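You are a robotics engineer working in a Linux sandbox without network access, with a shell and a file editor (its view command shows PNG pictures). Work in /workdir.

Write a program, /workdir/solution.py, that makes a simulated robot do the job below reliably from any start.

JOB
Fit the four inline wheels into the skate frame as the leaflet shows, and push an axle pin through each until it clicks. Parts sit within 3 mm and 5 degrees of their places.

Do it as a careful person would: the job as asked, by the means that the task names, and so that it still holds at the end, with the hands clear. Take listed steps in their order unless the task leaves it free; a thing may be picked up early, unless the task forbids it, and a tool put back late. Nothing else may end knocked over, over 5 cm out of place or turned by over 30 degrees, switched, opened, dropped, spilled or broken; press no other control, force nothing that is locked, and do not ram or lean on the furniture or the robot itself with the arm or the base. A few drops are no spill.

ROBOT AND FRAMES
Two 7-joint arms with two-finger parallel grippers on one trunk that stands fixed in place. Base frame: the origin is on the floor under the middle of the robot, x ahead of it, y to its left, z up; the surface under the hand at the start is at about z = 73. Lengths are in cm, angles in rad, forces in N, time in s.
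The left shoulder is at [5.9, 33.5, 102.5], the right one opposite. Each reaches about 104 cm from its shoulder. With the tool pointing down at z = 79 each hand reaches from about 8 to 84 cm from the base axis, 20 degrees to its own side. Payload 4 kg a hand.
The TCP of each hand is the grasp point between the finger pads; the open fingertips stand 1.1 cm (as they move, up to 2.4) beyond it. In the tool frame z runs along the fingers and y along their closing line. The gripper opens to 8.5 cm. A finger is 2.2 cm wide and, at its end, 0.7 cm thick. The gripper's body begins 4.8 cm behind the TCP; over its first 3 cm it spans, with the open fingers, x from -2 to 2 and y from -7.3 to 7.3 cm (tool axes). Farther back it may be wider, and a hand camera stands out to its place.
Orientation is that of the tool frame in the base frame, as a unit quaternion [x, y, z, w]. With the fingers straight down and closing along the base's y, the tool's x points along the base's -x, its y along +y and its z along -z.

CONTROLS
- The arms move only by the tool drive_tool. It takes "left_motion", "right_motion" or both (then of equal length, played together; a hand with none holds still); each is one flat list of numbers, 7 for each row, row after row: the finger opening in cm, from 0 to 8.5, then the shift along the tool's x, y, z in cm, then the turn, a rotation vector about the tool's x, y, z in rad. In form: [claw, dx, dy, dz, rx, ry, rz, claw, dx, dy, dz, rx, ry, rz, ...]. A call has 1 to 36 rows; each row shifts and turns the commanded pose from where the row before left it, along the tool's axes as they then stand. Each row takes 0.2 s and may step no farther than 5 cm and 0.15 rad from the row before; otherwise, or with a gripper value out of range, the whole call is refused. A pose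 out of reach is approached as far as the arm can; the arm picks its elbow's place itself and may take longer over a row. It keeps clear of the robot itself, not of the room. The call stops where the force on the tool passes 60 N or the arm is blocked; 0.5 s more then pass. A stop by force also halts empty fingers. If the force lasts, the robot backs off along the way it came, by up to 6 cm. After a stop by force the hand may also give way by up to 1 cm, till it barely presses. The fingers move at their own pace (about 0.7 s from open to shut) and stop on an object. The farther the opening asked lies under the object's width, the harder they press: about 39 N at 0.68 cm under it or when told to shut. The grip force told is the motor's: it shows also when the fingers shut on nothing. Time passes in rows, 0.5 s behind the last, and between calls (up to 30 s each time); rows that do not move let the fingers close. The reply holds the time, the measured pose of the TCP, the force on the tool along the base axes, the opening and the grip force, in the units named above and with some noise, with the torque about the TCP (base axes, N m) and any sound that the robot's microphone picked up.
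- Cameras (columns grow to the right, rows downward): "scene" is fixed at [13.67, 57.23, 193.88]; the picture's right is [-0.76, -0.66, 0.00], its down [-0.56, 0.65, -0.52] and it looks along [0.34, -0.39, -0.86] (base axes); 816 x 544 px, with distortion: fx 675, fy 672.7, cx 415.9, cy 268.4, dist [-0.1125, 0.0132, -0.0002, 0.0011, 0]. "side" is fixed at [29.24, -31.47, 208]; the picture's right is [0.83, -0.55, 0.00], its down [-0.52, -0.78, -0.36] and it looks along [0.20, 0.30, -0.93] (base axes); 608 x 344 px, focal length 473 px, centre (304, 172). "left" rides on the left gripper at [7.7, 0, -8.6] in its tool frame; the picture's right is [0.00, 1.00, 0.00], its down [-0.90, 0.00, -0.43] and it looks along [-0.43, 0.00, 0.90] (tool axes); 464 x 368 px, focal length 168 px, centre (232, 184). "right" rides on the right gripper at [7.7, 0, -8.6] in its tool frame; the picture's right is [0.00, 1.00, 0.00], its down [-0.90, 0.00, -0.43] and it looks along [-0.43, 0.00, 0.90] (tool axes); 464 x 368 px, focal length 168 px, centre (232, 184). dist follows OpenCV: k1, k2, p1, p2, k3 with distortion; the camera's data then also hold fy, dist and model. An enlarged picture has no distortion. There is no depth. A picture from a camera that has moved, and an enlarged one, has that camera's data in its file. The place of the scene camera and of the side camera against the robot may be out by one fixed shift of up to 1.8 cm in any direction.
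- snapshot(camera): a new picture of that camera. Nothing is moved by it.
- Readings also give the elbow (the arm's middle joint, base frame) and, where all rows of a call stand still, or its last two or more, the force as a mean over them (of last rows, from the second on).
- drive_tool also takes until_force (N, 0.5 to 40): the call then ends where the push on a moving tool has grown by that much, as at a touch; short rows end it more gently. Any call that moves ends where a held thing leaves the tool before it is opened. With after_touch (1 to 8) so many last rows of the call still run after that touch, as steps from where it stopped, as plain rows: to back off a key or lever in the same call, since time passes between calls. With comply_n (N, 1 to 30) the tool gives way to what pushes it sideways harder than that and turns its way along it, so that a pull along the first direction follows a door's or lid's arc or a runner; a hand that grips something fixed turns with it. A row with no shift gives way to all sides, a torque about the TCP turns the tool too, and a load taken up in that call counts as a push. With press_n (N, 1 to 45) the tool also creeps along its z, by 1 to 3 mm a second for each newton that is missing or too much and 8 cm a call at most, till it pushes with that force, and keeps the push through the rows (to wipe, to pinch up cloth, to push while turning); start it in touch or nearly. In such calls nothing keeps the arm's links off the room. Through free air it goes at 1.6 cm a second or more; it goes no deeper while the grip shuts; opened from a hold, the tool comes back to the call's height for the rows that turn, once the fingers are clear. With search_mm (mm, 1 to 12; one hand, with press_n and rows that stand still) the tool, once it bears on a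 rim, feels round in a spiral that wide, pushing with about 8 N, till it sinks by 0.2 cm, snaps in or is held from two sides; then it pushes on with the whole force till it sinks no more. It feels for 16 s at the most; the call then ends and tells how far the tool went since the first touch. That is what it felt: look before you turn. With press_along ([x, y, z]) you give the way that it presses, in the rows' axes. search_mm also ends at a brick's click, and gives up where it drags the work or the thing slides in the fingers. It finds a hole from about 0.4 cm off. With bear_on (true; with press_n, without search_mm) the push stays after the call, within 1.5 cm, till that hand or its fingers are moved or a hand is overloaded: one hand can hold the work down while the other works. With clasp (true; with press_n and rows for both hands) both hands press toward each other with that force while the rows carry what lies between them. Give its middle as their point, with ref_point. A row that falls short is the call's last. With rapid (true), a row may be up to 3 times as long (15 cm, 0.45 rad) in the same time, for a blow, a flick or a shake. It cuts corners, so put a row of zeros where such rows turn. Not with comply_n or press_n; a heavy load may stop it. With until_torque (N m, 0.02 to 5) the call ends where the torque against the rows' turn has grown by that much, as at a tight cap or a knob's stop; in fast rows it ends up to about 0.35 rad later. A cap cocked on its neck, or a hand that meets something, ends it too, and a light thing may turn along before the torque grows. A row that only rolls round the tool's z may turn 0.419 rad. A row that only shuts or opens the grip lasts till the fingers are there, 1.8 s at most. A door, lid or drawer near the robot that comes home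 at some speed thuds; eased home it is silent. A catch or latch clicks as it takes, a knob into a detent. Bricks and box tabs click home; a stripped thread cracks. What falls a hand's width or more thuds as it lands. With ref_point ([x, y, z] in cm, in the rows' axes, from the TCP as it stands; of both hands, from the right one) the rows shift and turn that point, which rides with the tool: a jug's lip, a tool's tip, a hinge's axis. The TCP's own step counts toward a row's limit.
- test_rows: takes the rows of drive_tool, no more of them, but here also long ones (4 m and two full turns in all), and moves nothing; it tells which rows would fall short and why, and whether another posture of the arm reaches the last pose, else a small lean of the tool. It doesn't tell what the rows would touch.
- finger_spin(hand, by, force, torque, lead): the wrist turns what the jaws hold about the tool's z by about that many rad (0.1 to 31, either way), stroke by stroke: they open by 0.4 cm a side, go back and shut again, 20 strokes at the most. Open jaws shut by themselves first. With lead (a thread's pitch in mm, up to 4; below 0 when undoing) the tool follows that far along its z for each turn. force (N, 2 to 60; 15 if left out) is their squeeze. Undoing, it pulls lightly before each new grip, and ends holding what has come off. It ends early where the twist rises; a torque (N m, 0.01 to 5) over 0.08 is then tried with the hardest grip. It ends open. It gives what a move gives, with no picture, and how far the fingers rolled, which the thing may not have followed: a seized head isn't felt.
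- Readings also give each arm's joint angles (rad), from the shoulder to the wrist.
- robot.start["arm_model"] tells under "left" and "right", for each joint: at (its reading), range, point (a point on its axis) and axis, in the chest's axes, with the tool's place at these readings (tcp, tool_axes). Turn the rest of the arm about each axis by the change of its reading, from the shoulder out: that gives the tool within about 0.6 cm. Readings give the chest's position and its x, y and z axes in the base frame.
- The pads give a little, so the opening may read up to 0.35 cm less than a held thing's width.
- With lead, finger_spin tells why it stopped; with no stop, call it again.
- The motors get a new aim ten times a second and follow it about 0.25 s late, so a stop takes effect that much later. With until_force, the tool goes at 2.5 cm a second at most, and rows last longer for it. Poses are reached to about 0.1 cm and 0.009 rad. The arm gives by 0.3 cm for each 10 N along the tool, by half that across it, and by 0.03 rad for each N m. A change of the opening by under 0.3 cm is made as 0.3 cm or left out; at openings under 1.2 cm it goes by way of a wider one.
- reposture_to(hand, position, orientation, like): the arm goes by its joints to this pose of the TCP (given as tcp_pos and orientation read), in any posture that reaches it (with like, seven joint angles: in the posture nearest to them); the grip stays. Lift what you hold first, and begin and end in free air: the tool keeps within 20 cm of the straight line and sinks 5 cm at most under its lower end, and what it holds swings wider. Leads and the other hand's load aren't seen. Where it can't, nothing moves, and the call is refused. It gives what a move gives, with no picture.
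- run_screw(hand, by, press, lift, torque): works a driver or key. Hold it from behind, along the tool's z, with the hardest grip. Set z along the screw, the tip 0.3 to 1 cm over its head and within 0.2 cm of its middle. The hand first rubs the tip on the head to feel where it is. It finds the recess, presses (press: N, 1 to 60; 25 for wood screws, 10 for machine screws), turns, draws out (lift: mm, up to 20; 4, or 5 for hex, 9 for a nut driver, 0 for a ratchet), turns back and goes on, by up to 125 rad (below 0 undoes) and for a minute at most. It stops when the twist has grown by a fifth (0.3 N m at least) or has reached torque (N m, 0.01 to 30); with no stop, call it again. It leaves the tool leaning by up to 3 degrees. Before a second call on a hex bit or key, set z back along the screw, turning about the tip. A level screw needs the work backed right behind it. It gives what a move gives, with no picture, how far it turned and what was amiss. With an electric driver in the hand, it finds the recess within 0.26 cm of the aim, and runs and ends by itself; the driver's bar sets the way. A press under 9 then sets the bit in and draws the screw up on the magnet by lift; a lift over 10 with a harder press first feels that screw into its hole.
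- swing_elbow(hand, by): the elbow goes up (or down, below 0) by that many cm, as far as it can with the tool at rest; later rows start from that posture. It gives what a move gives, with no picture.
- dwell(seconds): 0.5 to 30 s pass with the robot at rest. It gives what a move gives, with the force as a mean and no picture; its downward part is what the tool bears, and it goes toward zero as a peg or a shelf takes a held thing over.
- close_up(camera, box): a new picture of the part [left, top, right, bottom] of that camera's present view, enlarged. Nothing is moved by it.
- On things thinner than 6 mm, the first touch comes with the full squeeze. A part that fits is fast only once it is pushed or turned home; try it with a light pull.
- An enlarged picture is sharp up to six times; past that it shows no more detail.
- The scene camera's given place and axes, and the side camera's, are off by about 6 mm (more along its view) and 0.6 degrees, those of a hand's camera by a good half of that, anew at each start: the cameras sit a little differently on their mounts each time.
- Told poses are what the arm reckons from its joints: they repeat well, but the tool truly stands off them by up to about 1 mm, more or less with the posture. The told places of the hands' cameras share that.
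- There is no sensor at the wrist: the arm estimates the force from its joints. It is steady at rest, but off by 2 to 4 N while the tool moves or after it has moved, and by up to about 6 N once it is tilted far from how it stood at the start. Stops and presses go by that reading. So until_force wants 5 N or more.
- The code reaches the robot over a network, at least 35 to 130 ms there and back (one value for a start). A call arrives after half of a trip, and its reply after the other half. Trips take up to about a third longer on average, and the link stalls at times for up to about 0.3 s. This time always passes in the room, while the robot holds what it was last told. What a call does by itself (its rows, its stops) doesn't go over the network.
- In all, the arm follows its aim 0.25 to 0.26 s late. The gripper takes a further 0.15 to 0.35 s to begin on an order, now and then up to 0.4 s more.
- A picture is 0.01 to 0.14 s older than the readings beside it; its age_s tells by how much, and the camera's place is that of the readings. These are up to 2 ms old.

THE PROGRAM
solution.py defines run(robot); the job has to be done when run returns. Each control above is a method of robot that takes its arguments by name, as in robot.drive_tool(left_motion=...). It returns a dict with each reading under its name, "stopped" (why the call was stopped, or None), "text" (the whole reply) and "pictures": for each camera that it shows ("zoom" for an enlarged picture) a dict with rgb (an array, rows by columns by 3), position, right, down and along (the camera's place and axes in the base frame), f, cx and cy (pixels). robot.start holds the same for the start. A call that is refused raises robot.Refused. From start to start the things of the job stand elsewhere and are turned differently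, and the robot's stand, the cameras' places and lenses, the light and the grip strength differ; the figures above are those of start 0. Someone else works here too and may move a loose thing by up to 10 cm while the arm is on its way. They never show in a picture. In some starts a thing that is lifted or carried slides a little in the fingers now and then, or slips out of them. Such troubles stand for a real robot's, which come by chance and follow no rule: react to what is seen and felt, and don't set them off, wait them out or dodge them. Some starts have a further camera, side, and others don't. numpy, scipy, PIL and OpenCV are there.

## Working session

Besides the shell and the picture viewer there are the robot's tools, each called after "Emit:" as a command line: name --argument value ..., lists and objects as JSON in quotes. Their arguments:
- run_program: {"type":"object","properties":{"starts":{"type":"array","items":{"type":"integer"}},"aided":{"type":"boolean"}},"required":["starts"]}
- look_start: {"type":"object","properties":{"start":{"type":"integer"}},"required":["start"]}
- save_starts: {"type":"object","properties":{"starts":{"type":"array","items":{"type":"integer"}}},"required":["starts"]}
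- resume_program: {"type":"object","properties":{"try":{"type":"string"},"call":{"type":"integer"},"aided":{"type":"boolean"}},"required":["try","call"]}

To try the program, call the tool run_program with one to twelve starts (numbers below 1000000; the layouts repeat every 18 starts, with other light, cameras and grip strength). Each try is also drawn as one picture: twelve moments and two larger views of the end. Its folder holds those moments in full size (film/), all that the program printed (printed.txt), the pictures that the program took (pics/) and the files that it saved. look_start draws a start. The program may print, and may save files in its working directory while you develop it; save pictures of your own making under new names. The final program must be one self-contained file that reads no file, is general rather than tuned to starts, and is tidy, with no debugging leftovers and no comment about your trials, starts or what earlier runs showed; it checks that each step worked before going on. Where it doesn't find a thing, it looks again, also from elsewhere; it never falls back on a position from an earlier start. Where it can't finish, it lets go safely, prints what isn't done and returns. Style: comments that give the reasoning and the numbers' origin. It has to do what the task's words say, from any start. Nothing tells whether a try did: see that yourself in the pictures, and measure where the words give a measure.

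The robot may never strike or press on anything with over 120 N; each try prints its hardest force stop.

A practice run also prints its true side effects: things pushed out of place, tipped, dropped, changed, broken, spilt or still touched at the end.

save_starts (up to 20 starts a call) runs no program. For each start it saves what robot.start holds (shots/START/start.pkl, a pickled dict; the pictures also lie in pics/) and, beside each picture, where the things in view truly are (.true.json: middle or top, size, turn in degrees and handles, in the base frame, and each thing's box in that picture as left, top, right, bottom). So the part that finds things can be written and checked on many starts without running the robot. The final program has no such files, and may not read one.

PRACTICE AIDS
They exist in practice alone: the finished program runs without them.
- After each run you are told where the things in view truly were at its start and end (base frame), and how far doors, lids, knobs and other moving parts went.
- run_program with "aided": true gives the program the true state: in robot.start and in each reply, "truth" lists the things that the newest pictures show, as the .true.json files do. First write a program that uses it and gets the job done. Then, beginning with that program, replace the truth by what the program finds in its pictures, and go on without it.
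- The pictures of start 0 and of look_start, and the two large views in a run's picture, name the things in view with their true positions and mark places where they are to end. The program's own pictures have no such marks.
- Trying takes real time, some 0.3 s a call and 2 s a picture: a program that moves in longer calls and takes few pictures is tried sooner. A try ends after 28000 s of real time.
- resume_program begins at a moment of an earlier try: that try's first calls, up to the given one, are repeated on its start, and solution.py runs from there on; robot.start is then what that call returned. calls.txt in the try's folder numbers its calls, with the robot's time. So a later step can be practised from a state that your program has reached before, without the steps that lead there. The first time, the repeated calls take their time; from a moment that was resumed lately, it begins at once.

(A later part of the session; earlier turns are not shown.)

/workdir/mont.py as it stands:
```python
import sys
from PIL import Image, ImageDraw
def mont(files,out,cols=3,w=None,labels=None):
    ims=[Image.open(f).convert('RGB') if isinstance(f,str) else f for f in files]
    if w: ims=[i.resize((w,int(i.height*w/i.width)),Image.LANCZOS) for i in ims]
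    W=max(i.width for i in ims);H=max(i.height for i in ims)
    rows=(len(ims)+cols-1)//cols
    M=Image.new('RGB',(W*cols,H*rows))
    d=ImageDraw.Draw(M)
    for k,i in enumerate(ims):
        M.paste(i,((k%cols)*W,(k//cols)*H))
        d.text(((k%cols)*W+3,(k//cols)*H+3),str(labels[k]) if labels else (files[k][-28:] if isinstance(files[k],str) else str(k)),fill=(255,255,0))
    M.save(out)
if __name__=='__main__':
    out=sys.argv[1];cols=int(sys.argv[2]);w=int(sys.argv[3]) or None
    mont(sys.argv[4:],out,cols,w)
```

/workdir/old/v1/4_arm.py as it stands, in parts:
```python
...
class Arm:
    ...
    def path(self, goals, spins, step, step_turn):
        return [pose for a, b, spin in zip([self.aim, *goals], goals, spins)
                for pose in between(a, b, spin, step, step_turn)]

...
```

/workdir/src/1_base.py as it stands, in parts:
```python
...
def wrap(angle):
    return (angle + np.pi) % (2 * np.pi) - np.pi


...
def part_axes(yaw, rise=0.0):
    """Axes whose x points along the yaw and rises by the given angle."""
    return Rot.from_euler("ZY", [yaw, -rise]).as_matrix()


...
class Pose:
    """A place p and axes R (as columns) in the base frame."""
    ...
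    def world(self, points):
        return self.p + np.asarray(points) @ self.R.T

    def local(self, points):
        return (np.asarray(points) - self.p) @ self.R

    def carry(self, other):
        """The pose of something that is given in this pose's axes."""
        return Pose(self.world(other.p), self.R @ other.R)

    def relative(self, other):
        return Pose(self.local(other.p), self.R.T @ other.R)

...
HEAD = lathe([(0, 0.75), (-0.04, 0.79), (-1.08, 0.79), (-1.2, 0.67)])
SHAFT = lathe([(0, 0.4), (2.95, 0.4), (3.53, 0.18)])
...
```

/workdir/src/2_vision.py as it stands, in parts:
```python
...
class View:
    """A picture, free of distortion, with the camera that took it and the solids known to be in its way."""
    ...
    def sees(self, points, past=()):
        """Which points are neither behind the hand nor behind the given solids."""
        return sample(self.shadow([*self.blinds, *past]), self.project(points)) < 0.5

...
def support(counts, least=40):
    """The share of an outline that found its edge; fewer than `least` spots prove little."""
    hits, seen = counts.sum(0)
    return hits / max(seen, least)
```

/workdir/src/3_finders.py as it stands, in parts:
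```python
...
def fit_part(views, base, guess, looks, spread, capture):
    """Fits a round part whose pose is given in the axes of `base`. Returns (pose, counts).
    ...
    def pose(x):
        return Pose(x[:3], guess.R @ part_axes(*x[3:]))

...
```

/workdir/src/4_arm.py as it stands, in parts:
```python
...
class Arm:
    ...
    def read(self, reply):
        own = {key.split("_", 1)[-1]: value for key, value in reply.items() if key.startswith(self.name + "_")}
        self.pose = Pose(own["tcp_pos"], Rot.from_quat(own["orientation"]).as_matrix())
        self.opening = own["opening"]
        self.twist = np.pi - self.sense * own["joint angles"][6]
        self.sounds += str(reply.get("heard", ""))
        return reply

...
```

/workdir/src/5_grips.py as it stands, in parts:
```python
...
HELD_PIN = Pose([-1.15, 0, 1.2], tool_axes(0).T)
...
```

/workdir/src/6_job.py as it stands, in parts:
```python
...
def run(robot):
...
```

```bash
cd /workdir; python3 rp.py runs/024_start2 2>&1 | sed -n '/mount_pin/,$p' | cut -c1-190 | head -70
```

```text
== mount_pin (-11.25,) #125 t130.8
  #130 style (1.6, 3.6, 0.01, array([ 0., -0.,  0.])) span 58.9 twist 0.45
  #132 fit_pin [ 63.77 -32.73  75.31] [ 3.9 -0.4] sup 0.87 | err [-0.08 -0.05  0.  ] -0.1 rise -0.4 tilt 90
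  #134 fit_pin [ 63.76 -32.72  75.33] [ 3.6 -0.4] sup 0.92 | err [-0.1  -0.05  0.03] -0.4 rise -0.4 tilt 90
  #136 t153.7 right [62.69, -32.72, 76.5] F[0.1, 0.8, 0.6] o3.69 g0.0 rows10 8  
  #140 style [-20.] span 71.8 twist 2.46
  #141 fit_frame [59.01  3.7  80.65] -101.8 sup 0.99 moved [ 0.04 -0.    0.07] | err [-0.    0.01] 0.2 label ok
  #144 fit_pin [-1.17 -0.02  1.27] [-179.7   -0.6] sup 0.73 | err [-0.1  -0.03 -0.02] 0.4 rise 1.4 tilt 91
  #144 fit_ring [-0.03 -0.1  -0.04] sup 1.00
  #147 t171.0 right [66.01, 13.26, 81.78] F[-1.9, 0.8, 1.0] o1.56 g38.6 rows9 8 stopped in row 9 (right hand): the force on the tool changed by as much as was asked; the commanded pose now l
  #151 style [180.  20.] span 69.8 twist 0.99
  #152 fit_frame [58.97  3.74 80.6 ] -101.5 sup 0.80 moved [-0.03 -0.05 -0.05] | err [-0.03 -0.04] 0.5 label ok
  #153 gap 2.25
  #155 t182.5 right [63.0, 13.72, 82.43] F[0.0, 0.6, 2.6] o8.52 g0.0 rows13 8  
  #158 t193.7 right [61.83, 13.78, 83.04] F[-2.0, -0.1, 4.3] o4.59 g38.5 rows2   snap
  #161 fit_frame [58.97  3.69 80.6 ] -101.6 sup 0.80 moved [ 0.05  0.01 -0.  ] | err [ 0.02 -0.03] 0.4 label ok
  #162 gap 0.03
== mount_pin (-3.75,) #162 t197.2
  #165 style (1.6, 3.6, 0.0, array([ 0., -0.,  0.])) span 59.9 twist 5.72
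  #167 fit_pin [ 62.82 -18.31  75.29] [ 3.4 -0.2] sup 0.87 | err [-0.03 -0.05 -0.01] -0.6 rise -0.2 tilt 90
  #169 fit_pin [ 62.8  -18.34  75.35] [3.7 0.2] sup 0.89 | err [-0.05 -0.07  0.05] -0.3 rise 0.2 tilt 90
  #171 t215.7 right [61.63, -18.44, 76.57] F[0.3, 0.6, 2.3] o3.6 g0.1 rows10 8  
  #175 style [-12.] span 69.8 twist 2.47
  #176 fit_frame [59.    3.71 80.64] -101.8 sup 1.00 moved [-0.02  0.02  0.04] | err [-0.01 -0.  ] 0.2 label ok
  #179 fit_pin [-1.23 -0.01  1.34] [179.1   0.5] sup 0.80 | err [-0.1  -0.03  0.01] -0.0 rise -0.6 tilt 90
  #179 fit_ring [-0.02 -0.1  -0.04] sup 1.00
  #181 t232.6 right [64.55, 6.02, 81.96] F[1.1, 1.5, -0.3] o1.56 g38.4 rows9 8 stopped in row 8 (right hand): the force on the tool changed by as much as was asked; the commanded pose now li
  #185 style [ 0. -8.] span 69.6 twist 3.90
  #186 fit_frame [58.97  3.7  80.59] -101.6 sup 0.72 moved [ 0.02 -0.03 -0.05] | err [ 0.01 -0.03] 0.4 label ok
  #187 gap 2.21
  #189 t244.5 right [61.67, 6.7, 82.51] F[-0.4, -0.4, 1.5] o8.52 g0.0 rows13 8  
  #191 t249.8 right [60.48, 6.86, 83.14] F[-2.7, -2.0, 3.8] o4.56 g15.5 rows12   snap
  #195 fit_frame [58.95  3.64 80.63] -101.7 sup 0.69 moved [ 0.07 -0.01  0.04] | err [ 0.07 -0.04] 0.3 label ok
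  #196 gap 0.03
== mount_pin (3.75,) #196 t258.9
  #198 style (1.6, 3.6, 0.0, array([ 0., -0.,  0.])) span 58.8 twist 5.91
  #200 fit_pin [ 63.46 -27.93  75.3 ] [ 3.6 -0.4] sup 0.87 | err [-0.1  -0.06 -0.01] -0.4 rise -0.4 tilt 90
  #203 fit_pin [ 63.44 -27.94  75.37] [3.5 0.2] sup 0.93 | err [-0.12 -0.07  0.07] -0.5 rise 0.2 tilt 90
  #205 t273.0 right [62.34, -28.05, 76.53] F[-0.2, 0.0, 1.7] o3.63 g0.0 rows10 8  
  #209 style [0.] span 69.5 twist 2.48
  #210 fit_frame [59.02  3.72 80.62] -101.6 sup 1.00 moved [-0.09  0.05 -0.01] | err [-0.02  0.02] 0.4 label ok
  #213 fit_pin [-1.25  0.    1.43] [176.6   7.6] sup 0.74 | err [-0.01  0.01 -0.32] 2.8 rise -7.1 tilt 90
  #213 fit_ring [ 0.01 -0.11 -0.04] sup 0.95
  #216 t290.2 right [64.54, -1.27, 81.9] F[0.4, -0.6, 2.3] o1.56 g38.8 rows9 8 stopped in row 5 (right hand): the force on the tool changed by as much as was asked; the commanded pose now li
Trouble: the pin stuck at the mouth of its hole.
== mount_pin (3.75,) #218 t293.3
  #220 style [-12.] span 68.7 twist 2.57
  #221 fit_frame [58.8   3.71 80.66] -102.7 sup 1.00 moved [ 0.05 -0.21  0.04] | err [-0.01 -0.  ] 0.3 label ok
  #224 fit_pin [-1.23 -0.01  1.36] [177.3   2.6] sup 0.74 | err [-0.06  0.06 -0.12] 4.1 rise 5.4 tilt 98
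  #224 fit_ring [-0.03 -0.11 -0.07] sup 0.98
  #227 t302.4 right [62.67, -1.46, 81.88] F[0.9, 0.6, 1.0] o1.56 g37.9 rows8 8 stopped in row 8 (right hand): the force on the tool changed by as much as was asked; the commanded pose now li
  #231 style [0. 0.] span 67.5 twist 3.88
  #232 fit_frame [58.74  3.76 80.63] -102.7 sup 0.89 moved [-0.04 -0.07 -0.03] | err [-0.05 -0.07] 0.3 label ok
  #233 gap 2.12
  #235 t314.3 right [59.86, -0.33, 82.62] F[-0.6, 0.0, 2.4] o8.49 g0.1 rows13 8  
  #237 t319.5 right [58.8, -0.02, 83.23] F[-1.2, 1.7, 4.5] o4.53 g14.7 rows12   snap
  #241 fit_frame [58.77  3.72 80.63] -102.7 sup 1.00 moved [0.03 0.04 0.  ] | err [-0.01 -0.03] 0.3 label ok
  #242 gap 0.04
== mount_pin (11.25,) #242 t328.5
  #244 style (1.6, 3.6, 0.01, array([ 0., -0.,  0.])) span 59.2 twist 5.82
  #246 fit_pin [ 63.1  -23.18  75.29] [ 4.  -0.4] sup 0.87 | err [-0.15  0.   -0.01] -0.0 rise -0.4 tilt 90
  #248 fit_pin [ 63.1  -23.2   75.36] [ 3.9 -0. ] sup 0.89 | err [-0.15 -0.01  0.06] -0.1 rise -0.0 tilt 90
  #250 t341.6 right [61.89, -23.3, 76.59] F[-0.9, 0.2, 0.6] o3.63 g0.1 rows10 8  
  #254 style [0.] span 64.8 twist 2.58
  #255 fit_frame [58.8   3.71 80.66] -102.5 sup 0.98 moved [0.01 0.03 0.03] | err [-0.01 -0.  ] 0.5 label ok
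  #258 fit_pin [-1.4  -0.01  1.55] [-179.7    9.3] sup 0.83 | err [ 0.03 -0.06 -0.41] -1.1 rise -8.5 tilt 91
  #258 fit_ring [-0.01 -0.11 -0.07] sup 0.90
  #260 t357.9 right [62.71, -8.74, 81.98] F[-0.1, 0.1, 0.3] o1.56 g38.7 rows9 8 stopped in row 5 (right hand): the force on the tool changed by as much as was asked; the commanded pose now l
Trouble: the pin stuck at the mouth of its hole.
== mount_pin (11.25,) #262 t361.2
```

```bash
cd /workdir && python3 rp.py runs/024_start6 2>&1 | sed -n '/mount_pin/,$p' | cut -c1-190 | grep -v "fit_frame\|style" | head -70
```

```text
== mount_pin (-11.25,) #142 t178.8
  #149 fit_pin [ 71.54 -38.51  75.34] [17.2 -0.5] sup 0.86 | err [-0.08 -0.08  0.03] 0.2 rise -0.5 tilt 90
  #151 fit_pin [ 71.5  -38.53  75.42] [16.9 -0.2] sup 0.89 | err [-0.13 -0.09  0.11] -0.1 rise -0.2 tilt 90
  #153 t201.1 right [70.4, -38.92, 76.55] F[-0.1, 0.1, -0.6] o3.64 g0.1 rows10 8  
  #161 fit_pin [-1.23  0.02  1.24] [179.8   0.7] sup 0.97 | err [-0.07  0.02  0.06] 0.0 rise 0.1 tilt 90
  #161 fit_ring [ 0.   -0.07 -0.06] sup 1.00
  #165 t216.5 right [72.78, -11.86, 81.86] F[0.2, -1.0, -0.7] o1.56 g37.7 rows8 8 stopped in row 8 (right hand): the force on the tool changed by as much as was asked; the commanded pose now
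  #171 gap 2.28
  #173 t228.5 right [73.18, -8.89, 82.45] F[0.5, 0.3, 0.5] o8.52 g0.1 rows13 8  
  #175 t233.0 right [73.39, -7.68, 83.17] F[-2.0, 0.7, 2.1] o4.56 g16.8 rows12   snap
  #180 gap 0.0
== mount_pin (-3.75,) #180 t241.9
  #184 fit_pin [ 70.14 -33.97  75.34] [15.9 -0.8] sup 0.86 | err [-0.07 -0.06  0.02] -1.1 rise -0.8 tilt 90
  #186 fit_pin [ 70.06 -33.94  75.44] [17.1  0.1] sup 0.91 | err [-0.14  0.01  0.14] 0.1 rise 0.1 tilt 90
  #188 t256.1 right [68.97, -34.24, 76.55] F[-0.4, -0.1, -0.5] o3.64 g0.1 rows10 8  
  #196 fit_pin [-1.24  0.01  1.17] [-179.5    2.9] sup 0.99 | err [-0.08 -0.08 -0.03] -0.2 rise -2.3 tilt 88
  #196 fit_ring [-0.01 -0.11 -0.04] sup 1.00
  #199 t270.4 right [65.59, -10.15, 81.67] F[0.5, -0.3, -1.0] o1.56 g37.6 rows9 8 stopped in row 9 (right hand): the force on the tool changed by as much as was asked; the commanded pose now
  #205 gap 2.17
  #207 t282.0 right [66.21, -7.18, 82.56] F[0.0, -0.2, 0.2] o8.52 g0.0 rows13 8  
  #209 t287.4 right [66.48, -5.98, 83.23] F[0.8, 2.0, 0.9] o4.56 g15.3 rows12   snap
  #214 gap -0.01
== mount_pin (3.75,) #214 t296.1
  #218 fit_pin [ 68.75 -29.3   75.33] [17.5 -0.9] sup 0.87 | err [-0.07 -0.06  0.02] 0.5 rise -0.9 tilt 90
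  #221 fit_pin [ 68.7  -29.31  75.41] [16.6 -0.6] sup 0.93 | err [-0.12 -0.08  0.09] -0.4 rise -0.6 tilt 90
  #223 t311.2 right [67.65, -29.54, 76.67] F[0.5, 0.9, -0.1] o3.64 g0.1 rows10 8  
  #231 fit_pin [-1.2  -0.    1.36] [-179.3   -0.1] sup 0.86 | err [-0.08 -0.11  0.02] -0.4 rise 1.0 tilt 91
  #231 fit_ring [ 0.   -0.07 -0.04] sup 1.00
  #233 t324.4 right [58.35, -8.2, 82.0] F[0.4, -0.8, -0.3] o1.56 g38.1 rows8 8 stopped in row 8 (right hand): the force on the tool changed by as much as was asked; the commanded pose now li
  #239 gap 2.2
  #241 t335.9 right [59.01, -5.53, 82.58] F[-0.5, 0.1, 0.5] o8.52 g0.1 rows13 8  
  #244 t346.8 right [59.27, -4.24, 83.3] F[0.2, 2.8, 1.4] o4.49 g38.1 rows2   snap
  #248 gap 0.01
== mount_pin (11.25,) #248 t350.3
  #252 fit_pin [ 67.36 -24.67  75.35] [17.7 -0.8] sup 0.88 | err [-0.05 -0.03  0.03] 0.7 rise -0.8 tilt 90
  #255 fit_pin [ 67.32 -24.66  75.42] [16.9 -0.5] sup 0.94 | err [-0.08 -0.03  0.11] -0.1 rise -0.5 tilt 90
  #257 t365.4 right [66.2, -24.99, 76.61] F[0.2, -0.4, -0.1] o3.56 g0.1 rows10 8  
  #265 fit_pin [-1.26  0.06  1.37] [172.4   5.8] sup 0.81 | err [-0.09  0.17 -0.11] 7.8 rise -4.9 tilt 91
  #265 fit_ring [ 0.06 -0.08 -0.03] sup 0.87
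  #268 t379.2 right [50.48, -7.9, 81.93] F[-0.3, 0.5, -0.7] o1.56 g37.6 rows8 8 stopped in row 4 (right hand): the force on the tool changed by as much as was asked; the commanded pose now l
Trouble: the pin stuck at the mouth of its hole.
== mount_pin (11.25,) #270 t382.3
  #276 fit_pin [-1.29  0.07  1.41] [171.8   5.3] sup 0.77 | err [ 0.05  0.16 -0.31] 8.2 rise 0.8 tilt 98
  #276 fit_ring [ 0.08  0.02 -0.03] sup 0.83
  #278 t389.4 right [50.51, -7.78, 81.96] F[1.1, -0.4, -1.2] o1.56 g37.8 rows8 8 stopped in row 5 (right hand): the force on the tool changed by as much as was asked; the commanded pose now 
Trouble: the pin stuck at the mouth of its hole.
== mount_pin (11.25,) #280 t392.6
  #286 fit_pin [-1.29  0.07  1.41] [171.9   4.2] sup 0.73 | err [ 0.05  0.18 -0.37] 8.8 rise 1.0 tilt 100
  #286 fit_ring [ 0.04 -0.   -0.  ] sup 0.76
  #288 t399.7 right [50.46, -7.48, 82.08] F[0.8, 0.0, -0.1] o1.56 g37.7 rows8 8 stopped in row 5 (right hand): the force on the tool changed by as much as was asked; the commanded pose now l
Trouble: the pin stuck at the mouth of its hole.
  #294 t410.6 right [66.13, -25.04, 76.57] F[0.7, 1.0, 0.1] o1.52 g37.5 rows14 6  
== mount_pin (11.25,) #296 t414.1
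  #304 locate_pin [ 67.39 -24.66  75.24] [16.2 -0.1] sup 0.84 | err [-0.02 -0.06 -0.07] -0.8 rise -0.1 tilt 90
  #308 fit_pin [ 67.37 -24.64  75.36] [17.5 -0.7] sup 0.87 | err [-0.03 -0.02  0.04] 0.5 rise -0.7 tilt 90
  #310 fit_pin [ 67.34 -24.68  75.41] [17.2 -0.5] sup 0.90 | err [-0.07 -0.05  0.1 ] 0.2 rise -0.5 tilt 90
  #312 t433.6 right [66.22, -25.06, 76.61] F[0.0, 1.3, 0.5] o3.6 g0.0 rows10 8  
  #320 fit_pin [-1.25  0.01  1.27] [179.7  -0.2] sup 0.82 | err [-0.07 -0.03 -0.02] 0.3 rise 0.1 tilt 90
  #320 fit_ring [ 0.12 -0.11 -0.04] sup 1.00
  #323 t447.6 right [51.03, -5.38, 81.96] F[-0.9, -4.2, 0.2] o1.56 g37.9 rows8 8  
  #329 gap 1.58
  #331 t459.1 right [51.77, -2.77, 82.73] F[0.5, 0.5, 0.1] o7.68 g0.0 rows13 8  
  #333 t464.3 right [52.0, -1.91, 83.18] F[0.3, 3.1, 1.0] o4.52 g14.6 rows12   snap
  #338 gap 0.0
All four wheels are in the frame and all four pins have clicked home.
```

```bash
cd /workdir && python3 rp.py runs/024_start2 -p 2>&1 | sed -n '/#262/,$p' | cut -c1-170 | grep -v "style"; cp v/rp/213.png v/a1.png; cp v/rp/258.png v/a2.png; cp v/rp/144.png v/a4.png; mkdir -p v/s2; cp v/rp/* v/s2/; python3 rp.py runs/024_start6 -p -q >/dev/null; cp v/rp/265.png v/a3.png; python3 mont.py v/m.png 2 800 v/a1.png v/a2.png v/a3.png v/a4.png
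```

```text
== mount_pin (11.25,) #262 t361.2
  #265 fit_frame [58.7   3.71 80.65] -103.2 sup 0.98 moved [ 0.02 -0.1  -0.01] | err [-0.03  0.1 ] -0.2 label ok
  #268 fit_pin [-1.37 -0.02  1.5 ] [-179.6    7.4] sup 0.86 | err [ 0.05 -0.06 -0.37] -0.4 rise 2.2 tilt 100
  #268 fit_ring [ 0.   -0.12 -0.07] sup 1.00
  #270 t369.1 right [61.01, -8.53, 81.98] F[1.3, 0.1, 0.1] o1.56 g38.8 rows9 8 stopped in row 9 (right hand): the force on the tool changed by as much as was asked; the c
  #275 fit_frame [57.9   3.73 80.6 ] -107.0 sup 1.00 moved [ 0.16 -0.79 -0.05] | err [-0.03 -0.01] -0.0 label ok
  #278 fit_frame [57.92  3.72 80.6 ] -107.1 sup 1.00 moved [ 0.01  0.02 -0.  ] | err [-0.03  0.01] -0.1 label ok
  #279 gap None
Trouble: the pin is not in its hole.
== mount_pin (11.25,) #279 t377.2
  #280 fit_frame [57.92  3.71 80.6 ] -107.1 sup 1.00 moved [ 0.01  0.   -0.  ] | err [-0.02  0.02] -0.1 label ok
  #287 locate_pin [63.18 -9.09 73.54] [-2.7 -7.3] sup 0.90 | err [-0.06  0.15 -0.21] 6.3 rise -7.3 tilt 83
  #291 fit_pin [63.19 -9.13 73.56] [-7.2 -7.5] sup 0.86 | err [-0.06  0.03 -0.19] 1.8 rise -7.5 tilt 83
  #293 fit_pin [63.24 -9.14 73.69] [-7.2 -7.6] sup 0.86 | err [-0.03  0.02 -0.05] 1.8 rise -7.6 tilt 83
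  #295 t399.7 right [62.73, -9.31, 75.79] F[-0.3, -0.5, 2.5] o3.63 g0.2 rows10 8  
  #300 fit_frame [57.97  3.73 80.65] -106.8 sup 1.00 moved [-0.04  0.05  0.05] | err [-0.05  0.06] 0.2 label ok
  #303 fit_pin [-0.91 -0.02  1.94] [179.6  -4.7] sup 0.70 | err [-0.06 -0.   -0.01] 0.1 rise 0.8 tilt 91
  #303 fit_ring [ 0.04 -0.13 -0.05] sup 1.00
  #306 t417.8 right [58.67, -8.26, 82.66] F[-1.9, 1.4, 1.4] o1.56 g38.7 rows9 8 stopped in row 9 (right hand): the force on the tool changed by as much as was asked; the 
  #311 fit_frame [57.9   3.79 80.54] -107.2 sup 0.84 moved [-0.04 -0.09 -0.1 ] | err [-0.09 -0.03] -0.2 label ok
  #312 gap 1.99
  #315 t430.6 right [56.46, -7.53, 82.52] F[-0.1, 0.6, 0.1] o8.13 g0.0 rows13 8  
  #317 t435.3 right [55.41, -7.21, 83.05] F[-3.9, 0.9, 2.8] o4.59 g16.1 rows12   snap
  #321 fit_frame [57.92  3.79 80.54] -107.1 sup 0.79 moved [-0.    0.02 -0.  ] | err [-0.09 -0.01] -0.1 label ok
  #322 gap 0.04
All four wheels are in the frame and all four pins have clicked home.
```

View /workdir/v/m.png

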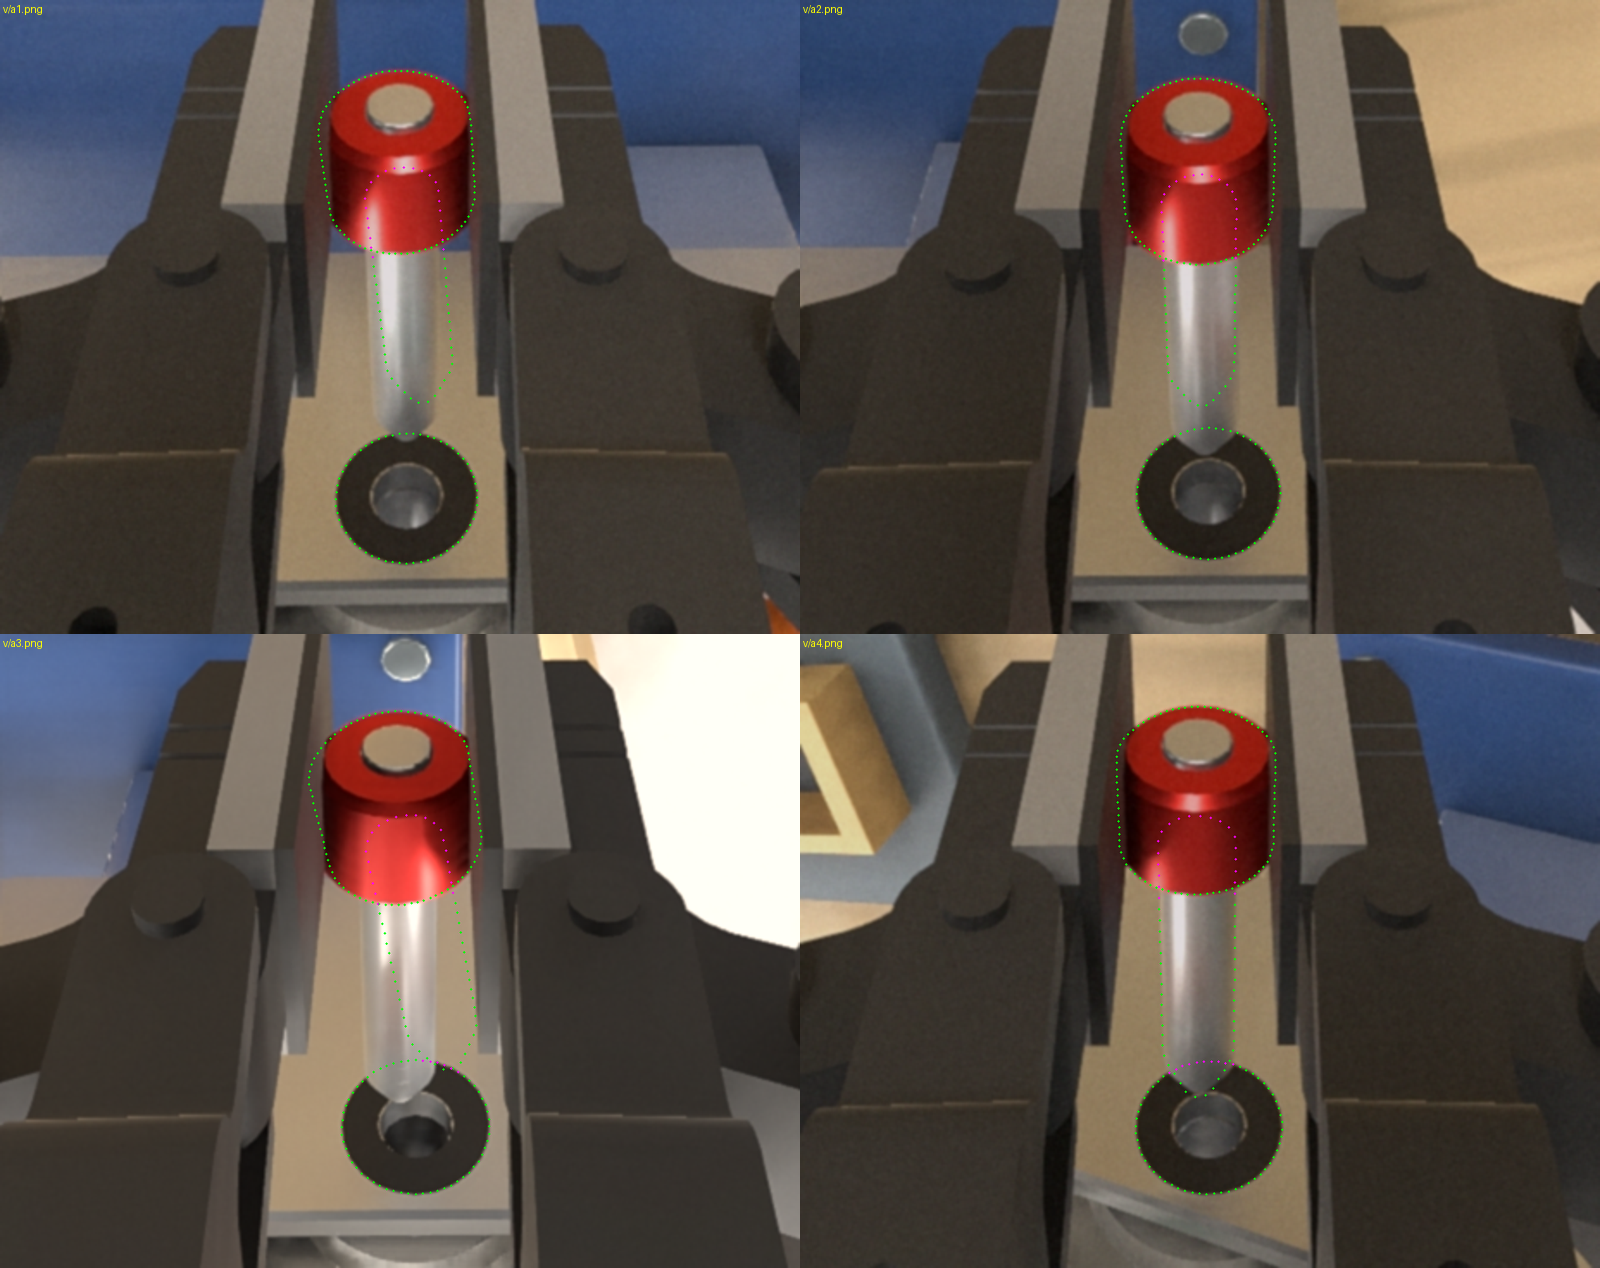

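```bash
cd /workdir && cat > grab.py <<'E'
"""python3 grab.py runs/X ... : in-hand pin views -> data/held_<run>.pkl"""
import sys,pickle,os,io,contextlib
for d in sys.argv[1:]:
    out=f'data/held_{os.path.basename(d)}.pkl'
    if os.path.exists(out): continue
    g={'__name__':'x'}; sys.argv=['rp',d,'-q']
    code=open('rp.py').read().split('try: run(P)')[0]
    exec(code,g); rec=[]
    name='fit_held_pin' if 'fit_held_pin' in g else 'fit_pin'
    f=g[name]
    def h(views,base,guess,*a):
        r=f(views,base,guess,*a)
        if base is not g['BASE']:
            v=views[0] if isinstance(views,list) else views; t=g['near']('pin',base.carry(guess).p)
            rec.append(dict(k=g['P'].k,rgb=v.rgb.astype('float16'),f=v.f,centre=v.centre,cam=(v.pose.p,v.pose.R),blinds=v.blinds,tool=(base.p,base.R),guess=(guess.p,guess.R),got=(r[0].p,r[0].R),truth=t,run=os.path.basename(d)))
        return r
    g[name]=h
    with contextlib.redirect_stdout(io.StringIO()):
        try: g['run'](g['P'])
        except g['End']: pass
    pickle.dump(rec,open(out,'wb')); print(d,len(rec),rec[0]['truth'] if rec else '')
E
(python3 grab.py runs/022_start{0,3,9,6} runs/024_start2 & python3 grab.py runs/024_start{5,6,8,10,11}; wait) 2>&1 | cut -c1-330
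```

```text
runs/024_start5 4 {'name': 'axle pin', 'centre': [46.8, 10.3, 80.6], 'size': [1.6, 1.6, 4.7], 'yaw': 179.0, 'tilt': 90, 'foot_top_z': [79.8, 81.4]}
runs/024_start6 7 {'name': 'axle pin', 'centre': [73.0, -11.7, 80.6], 'size': [1.6, 1.6, 4.7], 'yaw': -14.0, 'tilt': 90, 'foot_top_z': [79.8, 81.5]}
runs/024_start8 4 {'name': 'axle pin', 'centre': [45.8, -11.5, 80.5], 'size': [1.6, 1.6, 4.7], 'yaw': -161.0, 'tilt': 90, 'foot_top_z': [79.7, 81.2]}
runs/024_start10 4 {'name': 'axle pin', 'centre': [65.8, 4.1, 80.6], 'size': [1.6, 1.6, 4.7], 'yaw': 90.0, 'tilt': 90, 'foot_top_z': [79.7, 81.5]}
runs/024_start11 4 {'name': 'axle pin', 'centre': [75.1, -5.3, 80.7], 'size': [1.6, 1.6, 4.7], 'yaw': -14.0, 'tilt': 89, 'foot_top_z': [79.8, 81.5]}
runs/022_start0 4 {'name': 'axle pin', 'centre': [51.8, 2.1, 80.5], 'size': [1.6, 1.6, 4.7], 'yaw': -168.0, 'tilt': 90, 'foot_top_z': [79.7, 81.3]}
runs/022_start3 5 {'name': 'axle pin', 'centre': [54.3, 14.7, 80.7], 'size': [1.6, 1.6, 4.7], 'yaw': 127.0, 'tilt': 90, 'foot_top_z': [79.9, 81.5]}
runs/022_start9 4 {'name': 'axle pin', 'centre': [65.4, 17.1, 80.5], 'size': [1.6, 1.6, 4.7], 'yaw': 69.0, 'tilt': 91, 'foot_top_z': [79.4, 81.6]}
runs/022_start6 12 {'name': 'axle pin', 'centre': [72.9, -11.7, 80.7], 'size': [1.6, 1.6, 4.7], 'yaw': -14.0, 'tilt': 91, 'foot_top_z': [79.8, 81.6]}
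runs/024_start2 7 {'name': 'axle pin', 'centre': [66.0, 13.8, 80.7], 'size': [1.6, 1.6, 4.7], 'yaw': 78.0, 'tilt': 91, 'foot_top_z': [79.6, 81.7]}
```

```bash
cd /workdir && cat > th.py <<'E'
import glob,pickle,sys
from PIL import Image,ImageDraw
from mont import mont
exec(''.join(open(f).read() for f in sorted(glob.glob('src/*.py'))))
np.set_printoptions(suppress=True,linewidth=200,precision=2)
def load():
    D=[]
    for f in sorted(glob.glob('data/held_*.pkl')):
        for r in pickle.load(open(f,'rb')):
            v=View.__new__(View); v.rgb=np.float32(r['rgb']); v.f=r['f']; v.centre=r['centre']; v.size=np.array(v.rgb.shape[1::-1]); v.pose=Pose(*r['cam']); v.blinds=r['blinds']; v.masks={}
            tool=Pose(*r['tool']); guess=Pose(*r['guess']); t=r['truth']; G=tool.carry(guess)
            yaw=np.radians(t['yaw'])+np.pi/2; yaw=G.yaw+wrap(2*(yaw-G.yaw))/2
            R=part_axes(yaw,np.radians(t['tilt']-90)); T=Pose(np.array(t['centre'])-1.12*R[:,0],R)
            D.append((r['run'],r['k'],v,tool,guess,Pose(*r['got']),T))
    return D
def err(tool,held,T):
    W=tool.carry(held); return np.r_[T.local(W.world([3.5,0,0]))-[3.5,0,0],np.degrees(W.rise-T.rise)]
if __name__=='__main__':
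    for run_,k,v,tool,guess,got,T in load():
        h=tool.relative(T)
        print(run_,k,'true',h.p,f'{np.degrees(np.arcsin(-h.R[2,0])):5.1f} yaw {np.degrees(np.arcsin(h.R[1,0])):4.1f}','guess',err(tool,guess,T),'got',err(tool,got,T))
E
python3 th.py
```

```text
022_start0 179 true [-1.17  0.08  1.29]   0.0 yaw  1.1 guess [-0.02 -0.15  0.09 -0.04] got [ 0.06 -0.1  -0.05 -0.15]
022_start0 214 true [-1.15 -0.01  1.28]  -0.4 yaw -0.0 guess [-0.    0.02  0.1   0.26] got [ 0.05 -0.01 -0.12 -0.23]
022_start0 249 true [-1.12  0.09  1.16]  -2.2 yaw -1.2 guess [ 0.03 -0.03  0.09  2.2 ] got [ 0.03  0.01 -0.02  0.35]
022_start0 283 true [-1.11  0.02  1.23]  -1.3 yaw  0.1 guess [ 0.04 -0.06  0.08  0.94] got [ 0.05 -0.03  0.02  1.08]
022_start3 187 true [-1.24  0.    1.28]  -0.6 yaw  0.0 guess [-0.09  0.    0.07 -0.05] got [-0.01  0.03 -0.02  0.29]
022_start3 224 true [-1.26 -0.04  1.42]  -0.4 yaw -1.1 guess [-0.11  0.11  0.21 -0.15] got [ 0.06  0.08 -0.04  0.05]
022_start3 259 true [-1.34 -0.06  1.3 ]  -1.1 yaw  0.2 guess [-0.19  0.05  0.11  0.37] got [ 0.    0.02 -0.1  -0.28]
022_start3 297 true [-1.34 -0.08  1.39]  -0.6 yaw -0.6 guess [-0.19  0.08  0.2   0.03] got [-0.07  0.11  0.03  0.06]
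022_start3 308 true [-1.31 -0.06  1.36]   0.2 yaw -0.2 guess [-0.04  0.08 -0.06 -0.85] got [-0.04  0.08  0.01  0.16]
022_start6 224 true [-1.29  0.01  1.31]   0.1 yaw -0.1 guess [-0.14  0.01  0.07 -0.7 ] got [-0.06 -0.02  0.01 -0.23]
022_start6 235 true [-1.23  0.    1.26]   1.5 yaw -0.1 guess [-0.   -0.03 -0.12 -1.6 ] got [-0.01 -0.   -0.03 -0.38]
022_start6 245 true [-1.27  0.05  1.35]   1.8 yaw  0.1 guess [-0.05 -0.05  0.04 -0.73] got [-0.05 -0.04  0.11  0.07]
022_start6 280 true [-1.41  0.06  1.37]   3.8 yaw  1.4 guess [-0.25 -0.09  0.38  1.97] got [-0.06 -0.07  0.06  0.23]
022_start6 316 true [-1.23  0.08  1.35]   1.0 yaw  1.0 guess [-0.08 -0.11  0.18 -0.02] got [ 0.04 -0.08  0.04  0.21]
022_start6 352 true [-1.23  0.12  1.32]   1.8 yaw -0.0 guess [-0.08 -0.09  0.18  0.2 ] got [-0.05 -0.08 -0.   -0.24]
022_start6 387 true [-1.31  0.05  1.38]   3.6 yaw  0.7 guess [-0.14 -0.04  0.36  1.78] got [-0.02 -0.03  0.12  0.73]
022_start6 423 true [-1.33  0.04  1.4 ]   2.6 yaw  1.0 guess [-0.17 -0.06  0.31  0.97] got [-0.02 -0.05  0.03 -0.19]
022_start6 460 true [-1.31  0.07  1.36]   2.8 yaw -0.7 guess [-0.16  0.02  0.36  2.06] got [-0.05 -0.05  0.06  0.34]
022_start6 496 true [-1.46  0.13  1.5 ]  -1.4 yaw -1.0 guess [-0.36  0.04  0.88  8.16] got [-0.05 -0.07  0.09 -0.04]
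022_start6 531 true [-1.24  0.01  1.4 ]   1.5 yaw -0.4 guess [-0.09  0.06  0.3   1.05] got [-0.03  0.    0.04  0.09]
022_start6 567 true [-1.28  0.03  1.4 ]   1.3 yaw  0.3 guess [-0.12 -0.01  0.28  0.77] got [-0.04 -0.01  0.06  0.09]
022_start9 184 true [-1.23  0.02  1.28]   0.3 yaw -1.3 guess [-0.08  0.07  0.03 -1.01] got [ 0.05 -0.03 -0.08  0.02]
022_start9 221 true [-1.32  0.07  1.28]  -0.7 yaw  0.2 guess [-0.17 -0.06  0.15  0.89] got [ 0.01 -0.06  0.    0.17]
022_start9 255 true [-1.26 -0.03  1.36]   0.4 yaw  0.3 guess [-0.11  0.02  0.17 -0.04] got [ 0.05  0.   -0.06  0.2 ]
022_start9 290 true [-1.25  0.02  1.22]  -1.9 yaw -0.1 guess [-0.1  -0.01  0.15  2.09] got [ 0.09 -0.03 -0.09 -0.2 ]
024_start10 162 true [-1.35  0.06  1.39]   0.2 yaw -0.7 guess [-0.19  0.01  0.2  -0.11] got [-0.02 -0.02  0.07  0.1 ]
024_start10 198 true [-1.2   0.05  1.39]  -1.0 yaw  0.3 guess [-0.06 -0.07  0.25  0.87] got [ 0.05 -0.09  0.04 -0.33]
024_start10 233 true [-1.24  0.01  1.32]   0.0 yaw  0.5 guess [-0.09 -0.04  0.12 -0.09] got [ 0.   -0.04 -0.   -0.21]
024_start10 267 true [-1.17  0.    1.27]  -1.3 yaw  0.2 guess [-0.03 -0.01  0.14  1.21] got [-0.02  0.    0.   -0.1 ]
024_start11 173 true [-1.12  0.    1.2 ]  -1.5 yaw  0.1 guess [0.03 0.   0.07 1.12] got [ 0.03 -0.06 -0.13 -0.3 ]
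024_start11 209 true [-1.13 -0.06  1.27]   0.8 yaw  0.1 guess [ 0.02  0.05  0.01 -0.95] got [ 0.05  0.02 -0.12 -0.6 ]
024_start11 246 true [-1.17 -0.    1.14]   0.8 yaw -0.3 guess [-0.02  0.02 -0.11 -0.95] got [ 0.05  0.   -0.14 -0.48]
024_start11 283 true [-1.21  0.01  1.25]   0.8 yaw  0.2 guess [-0.06 -0.02 -0.   -1.02] got [ 0.04  0.   -0.14 -0.5 ]
024_start2 144 true [-1.21  0.01  1.24]   0.0 yaw -0.5 guess [-0.06  0.02 -0.01 -0.79] got [-0.03 -0.02  0.01  0.43]
024_start2 179 true [-1.26  0.02  1.37]   0.1 yaw  0.8 guess [-0.11 -0.04  0.16 -0.19] got [-0.03 -0.03 -0.01 -0.63]
024_start2 213 true [-1.22  0.04  1.24]  -0.5 yaw  0.6 guess [-0.07 -0.08  0.04  0.01] got [-0.    0.14 -0.62 -7.05]
024_start2 224 true [-1.22  0.02  1.27]  -0.9 yaw -1.9 guess [-0.01  0.18 -0.62 -7.63] got [-0.    0.21 -0.23 -2.56]
024_start2 258 true [-1.35  0.03  1.32]   0.2 yaw  0.7 guess [-0.2  -0.07  0.07 -0.78] got [ 0.   -0.11 -0.81 -9.5 ]
024_start2 268 true [-1.29  0.03  1.28]   0.4 yaw  0.0 guess [ 0.06 -0.06 -0.87 -9.76] got [ 0.04 -0.07 -0.7  -7.82]
024_start2 303 true [-0.9  -0.01  1.93]   4.9 yaw  0.3 guess [ 0.05 -0.06 -0.   -0.65] got [ 0.01 -0.   -0.02 -0.16]
024_start5 158 true [-1.34 -0.08  1.34]   0.2 yaw  0.5 guess [-0.19  0.05  0.15 -0.  ] got [ 0.02  0.09 -0.05  0.26]
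024_start5 191 true [-1.4  -0.    1.41]   0.9 yaw  0.5 guess [-0.25 -0.02  0.16 -0.93] got [-0.    0.07 -0.09 -0.6 ]
024_start5 225 true [-1.31  0.    1.36]   0.7 yaw -0.6 guess [-0.16 -0.    0.16 -0.15] got [-0.05  0.03 -0.01 -0.09]
024_start5 260 true [-1.28 -0.12  1.32]   0.7 yaw  0.5 guess [-0.12  0.06  0.1  -1.  ] got [-0.03  0.12  0.   -0.21]
024_start6 161 true [-1.23  0.    1.3 ]  -0.8 yaw  0.2 guess [-0.08 -0.    0.1   0.11] got [-0.    0.03  0.07  0.09]
024_start6 196 true [-1.26  0.09  1.14]  -2.6 yaw -0.4 guess [-0.11 -0.07  0.05  1.88] got [-0.01 -0.09 -0.05 -0.32]
024_start6 231 true [-1.21  0.1   1.38]   0.1 yaw -0.4 guess [-0.06 -0.08  0.13 -0.84] got [-0.01 -0.13  0.02  0.01]
024_start6 265 true [-1.3   0.05  1.38]   0.1 yaw -0.2 guess [-0.15 -0.04  0.13 -0.8 ] got [-0.09  0.49 -0.35 -5.87]
024_start6 276 true [-1.2   0.06  1.23]   1.9 yaw  0.0 guess [-0.01  0.47 -0.61 -7.66] got [ 0.01  0.51 -0.61 -7.21]
024_start6 286 true [-1.22  0.05  1.21]   4.9 yaw -0.5 guess [ -0.04   0.56  -0.81 -10.11] got [-0.03  0.56 -0.75 -9.03]
024_start6 320 true [-1.25  0.05  1.25]   0.1 yaw -0.0 guess [-0.1  -0.04  0.04 -0.24] got [ 0.   -0.02 -0.02  0.07]
024_start8 195 true [-1.23 -0.01  1.21]   1.3 yaw -0.1 guess [-0.08  0.01  0.04  0.09] got [ 0.01 -0.01 -0.21 -0.08]
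024_start8 231 true [-1.33  0.02  1.22]   1.0 yaw  0.0 guess [-0.18 -0.03  0.03 -0.04] got [-0.   -0.03 -0.17 -0.34]
024_start8 267 true [-1.24  0.09  1.11]  -1.5 yaw -0.2 guess [-0.09 -0.07  0.04  2.01] got [ 0.03 -0.06 -0.16  0.02]
024_start8 302 true [-1.29  0.06  1.21]   0.2 yaw  0.7 guess [-0.14 -0.11  0.03  0.19] got [-0.02 -0.03 -0.17  0.46]
```

```bash
cd /workdir && cat > th2.py <<'E'
from th import *
import th
D=load()
def fh(view,tool,guess,side=0.65,sp=[0.05,0.003,0.3,0.002,0.03],cap=0.35,two=True):
    def head(view,pin): return [(pin.world(HEAD),"red",90,lambda p: abs(pin.local(p)[:,1])<side)]
    def looks(view,pin): return head(view,pin)+[(pin.world(SHAFT),"any",60,lambda p:view.sees(p,[pin.world(HEAD)]))]
    if two: guess,_=fit_part([view],tool,guess,head,[0.003,0.003,0.5,0.002,0.002],0.8)
    pin,c=fit_part([view],tool,guess,looks,sp,cap)
    return pin,support(c[::2],30)
def test(name,f):
    out=[]
    for dz,dr in ((0,0),(-0.8,0),(0,5),(0,-5)):
        E=[]
        for run_,k,v,tool,guess,got,T in D:
            h=tool.relative(T); g=Pose([-1.15,0,1.2],HELD_PIN.R) if h.p[2]<1.7 else guess
            if dz or dr: g=Pose(g.p+[0,0,dz],g.R@part_axes(0,np.radians(dr)))
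            p,s=f(v,tool,g); E.append(np.r_[err(tool,p,T),s])
        E=np.array(E); bad=np.hypot(E[:,1],E[:,2])>0.24
        print(name,dz,dr,'mean',E.mean(0),'sd',E.std(0),'minsup %.2f'%E[:,4].min(),'bad',bad.sum(),[f'{D[i][0][-7:]}#{D[i][1]}:{E[i,2]:.2f}' for i in np.where(bad)[0]][:5])
if __name__=='__main__':
    test('A',fh)
    test('B',lambda *a:fh(*a,sp=[0.1,0.003,0.3,0.002,0.06],cap=0.5))
    test('C',lambda *a:fh(*a,side=9))
E
time python3 th2.py
```

```text
A 0 0 mean [-0.06 -0.02  0.04 -0.09  0.95] sd [0.04 0.05 0.07 0.46 0.05] minsup 0.81 bad 0 []
A -0.8 0 mean [-0.06 -0.02  0.04 -0.1   0.95] sd [0.04 0.05 0.07 0.47 0.05] minsup 0.81 bad 0 []
A 0 5 mean [-0.07 -0.01  0.09  0.58  0.95] sd [0.05 0.06 0.13 1.25 0.05] minsup 0.82 bad 5 ['_start3#224:0.28', '_start6#496:0.59', '_start2#224:0.45', '_start6#196:0.47', '_start6#265:0.25']
A 0 -5 mean [-0.06 -0.02 -0.05 -1.19  0.95] sd [0.04 0.06 0.21 2.54 0.06] minsup 0.80 bad 5 ['_start6#387:-0.61', '_start6#423:-0.46', '_start2#303:-0.50', '_start6#276:-0.58', '_start6#286:-1.08']
B 0 0 mean [-0.06 -0.02  0.04 -0.    0.95] sd [0.04 0.06 0.09 0.79 0.06] minsup 0.81 bad 1 ['_start2#224:0.46']
B -0.8 0 mean [-0.06 -0.02  0.04 -0.    0.95] sd [0.04 0.06 0.09 0.79 0.06] minsup 0.81 bad 1 ['_start2#224:0.46']
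B 0 5 mean [-0.06 -0.02  0.06  0.26  0.95] sd [0.05 0.06 0.13 1.24 0.06] minsup 0.81 bad 3 ['_start6#496:0.57', '_start2#224:0.48', '_start2#268:0.52']
B 0 -5 mean [-0.05 -0.02 -0.06 -1.15  0.95] sd [0.04 0.06 0.27 3.13 0.06] minsup 0.80 bad 5 ['_start6#387:-0.83', '_start6#423:-0.65', '_start2#213:-0.74', '_start2#303:-0.82', '_start6#286:-1.19']
C 0 0 mean [-0.02 -0.02 -0.   -0.05  0.8 ] sd [0.04 0.05 0.07 0.4  0.08] minsup 0.64 bad 0 []
C -0.8 0 mean [-0.02 -0.02 -0.   -0.05  0.8 ] sd [0.04 0.05 0.07 0.4  0.08] minsup 0.64 bad 0 []
C 0 5 mean [-0.03 -0.02  0.04  0.46  0.8 ] sd [0.05 0.06 0.13 1.22 0.08] minsup 0.64 bad 3 ['_start6#496:0.57', '_start2#224:0.42', '_start6#196:0.43']
C 0 -5 mean [-0.02 -0.03 -0.1  -1.31  0.8 ] sd [0.04 0.07 0.25 2.85 0.08] minsup 0.64 bad 7 ['_start6#280:-0.44', '_start6#387:-0.68', '_start6#423:-0.65', '_start2#303:-0.56', '_start6#276:-0.69']
real	0m34.637s
user	0m34.271s
sys	0m0.295s
```

```bash
cd /workdir && cat > th3.py <<'E'
from th2 import *
def fm(view,tool,guess,side=9,sp=[0.05,0.003,0.3,0.002,0.03],cap=0.3,pen=20,tipx=2.9,n=200):
    def head(view,pin): return [(pin.world(HEAD),"red",90,lambda p: abs(pin.local(p)[:,1])<side)]
    def looks(view,pin): return head(view,pin)+[(pin.world(SHAFT),"any",n,lambda p:pin.local(p)[:,0]>tipx)]
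    guess,_=fit_part([view],tool,guess,head,[0.003,0.003,0.5,0.002,0.002],0.8)
    fits=[fit_part([view],tool,Pose(guess.p+[0,0,-0.6*r],guess.R@part_axes(0,r)),looks,sp,cap) for r in (0,-0.09,0.09)]
    pin,c=max(fits,key=lambda f:f[1][:,0].sum()-pen*np.linalg.norm(f[0].R[:,0]-guess.R[:,0]))
    return pin,support(c[::2],30)
if sys.argv[1]=='a':
    test('D',fm)
    test('E',lambda *a:fm(*a,pen=80))
else:
    test('F',lambda *a:fm(*a,side=0.65))
    test('G',lambda *a:fm(*a,side=0.65,pen=80))
E
(python3 th3.py a & python3 th3.py b; wait) | sort
```

```text
D -0.8 0 mean [-0.03 -0.02 -0.01 -0.21  0.79] sd [0.04 0.06 0.11 1.29 0.08] minsup 0.63 bad 1 ['_start6#387:-0.69']
D 0 -5 mean [-0.03 -0.03 -0.05 -0.74  0.8 ] sd [0.04 0.07 0.2  2.56 0.08] minsup 0.64 bad 3 ['_start6#280:-0.93', '_start6#316:-0.88', '_start6#387:-0.69']
D 0 0 mean [-0.03 -0.02 -0.01 -0.2   0.8 ] sd [0.04 0.06 0.11 1.29 0.08] minsup 0.63 bad 1 ['_start6#387:-0.69']
D 0 5 mean [-0.03 -0.02  0.01  0.04  0.8 ] sd [0.04 0.05 0.07 0.4  0.08] minsup 0.63 bad 0 []
E -0.8 0 mean [-0.03 -0.02 -0.01 -0.23  0.79] sd [0.04 0.06 0.12 1.29 0.08] minsup 0.63 bad 1 ['_start6#387:-0.69']
E 0 -5 mean [-0.03 -0.03 -0.07 -1.02  0.8 ] sd [0.04 0.08 0.23 2.9  0.08] minsup 0.64 bad 5 ['_start6#280:-0.93', '_start6#316:-0.88', '_start6#387:-0.69', '_start6#423:-0.68', '_start6#276:-0.62']
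E 0 0 mean [-0.03 -0.02 -0.01 -0.22  0.8 ] sd [0.04 0.06 0.12 1.28 0.08] minsup 0.63 bad 1 ['_start6#387:-0.69']
E 0 5 mean [-0.03 -0.02  0.01  0.04  0.8 ] sd [0.04 0.05 0.07 0.4  0.08] minsup 0.63 bad 0 []
F -0.8 0 mean [-0.07 -0.02  0.04 -0.17  0.96] sd [0.04 0.05 0.07 0.38 0.05] minsup 0.82 bad 0 []
F 0 -5 mean [-0.07 -0.02  0.04 -0.27  0.95] sd [0.04 0.05 0.07 0.36 0.05] minsup 0.82 bad 0 []
F 0 0 mean [-0.07 -0.02  0.04 -0.17  0.96] sd [0.04 0.05 0.07 0.38 0.05] minsup 0.82 bad 0 []
F 0 5 mean [-0.07 -0.02  0.04 -0.11  0.95] sd [0.04 0.05 0.07 0.41 0.05] minsup 0.81 bad 0 []
G -0.8 0 mean [-0.07 -0.02  0.04 -0.19  0.96] sd [0.04 0.05 0.07 0.37 0.05] minsup 0.82 bad 0 []
G 0 -5 mean [-0.07 -0.02  0.01 -0.57  0.95] sd [0.04 0.06 0.14 1.52 0.05] minsup 0.82 bad 2 ['_start6#387:-0.64', '_start6#276:-0.56']
G 0 0 mean [-0.07 -0.02  0.04 -0.17  0.96] sd [0.04 0.05 0.07 0.38 0.05] minsup 0.82 bad 0 []
G 0 5 mean [-0.07 -0.02  0.04 -0.11  0.95] sd [0.04 0.05 0.07 0.41 0.05] minsup 0.81 bad 0 []
```

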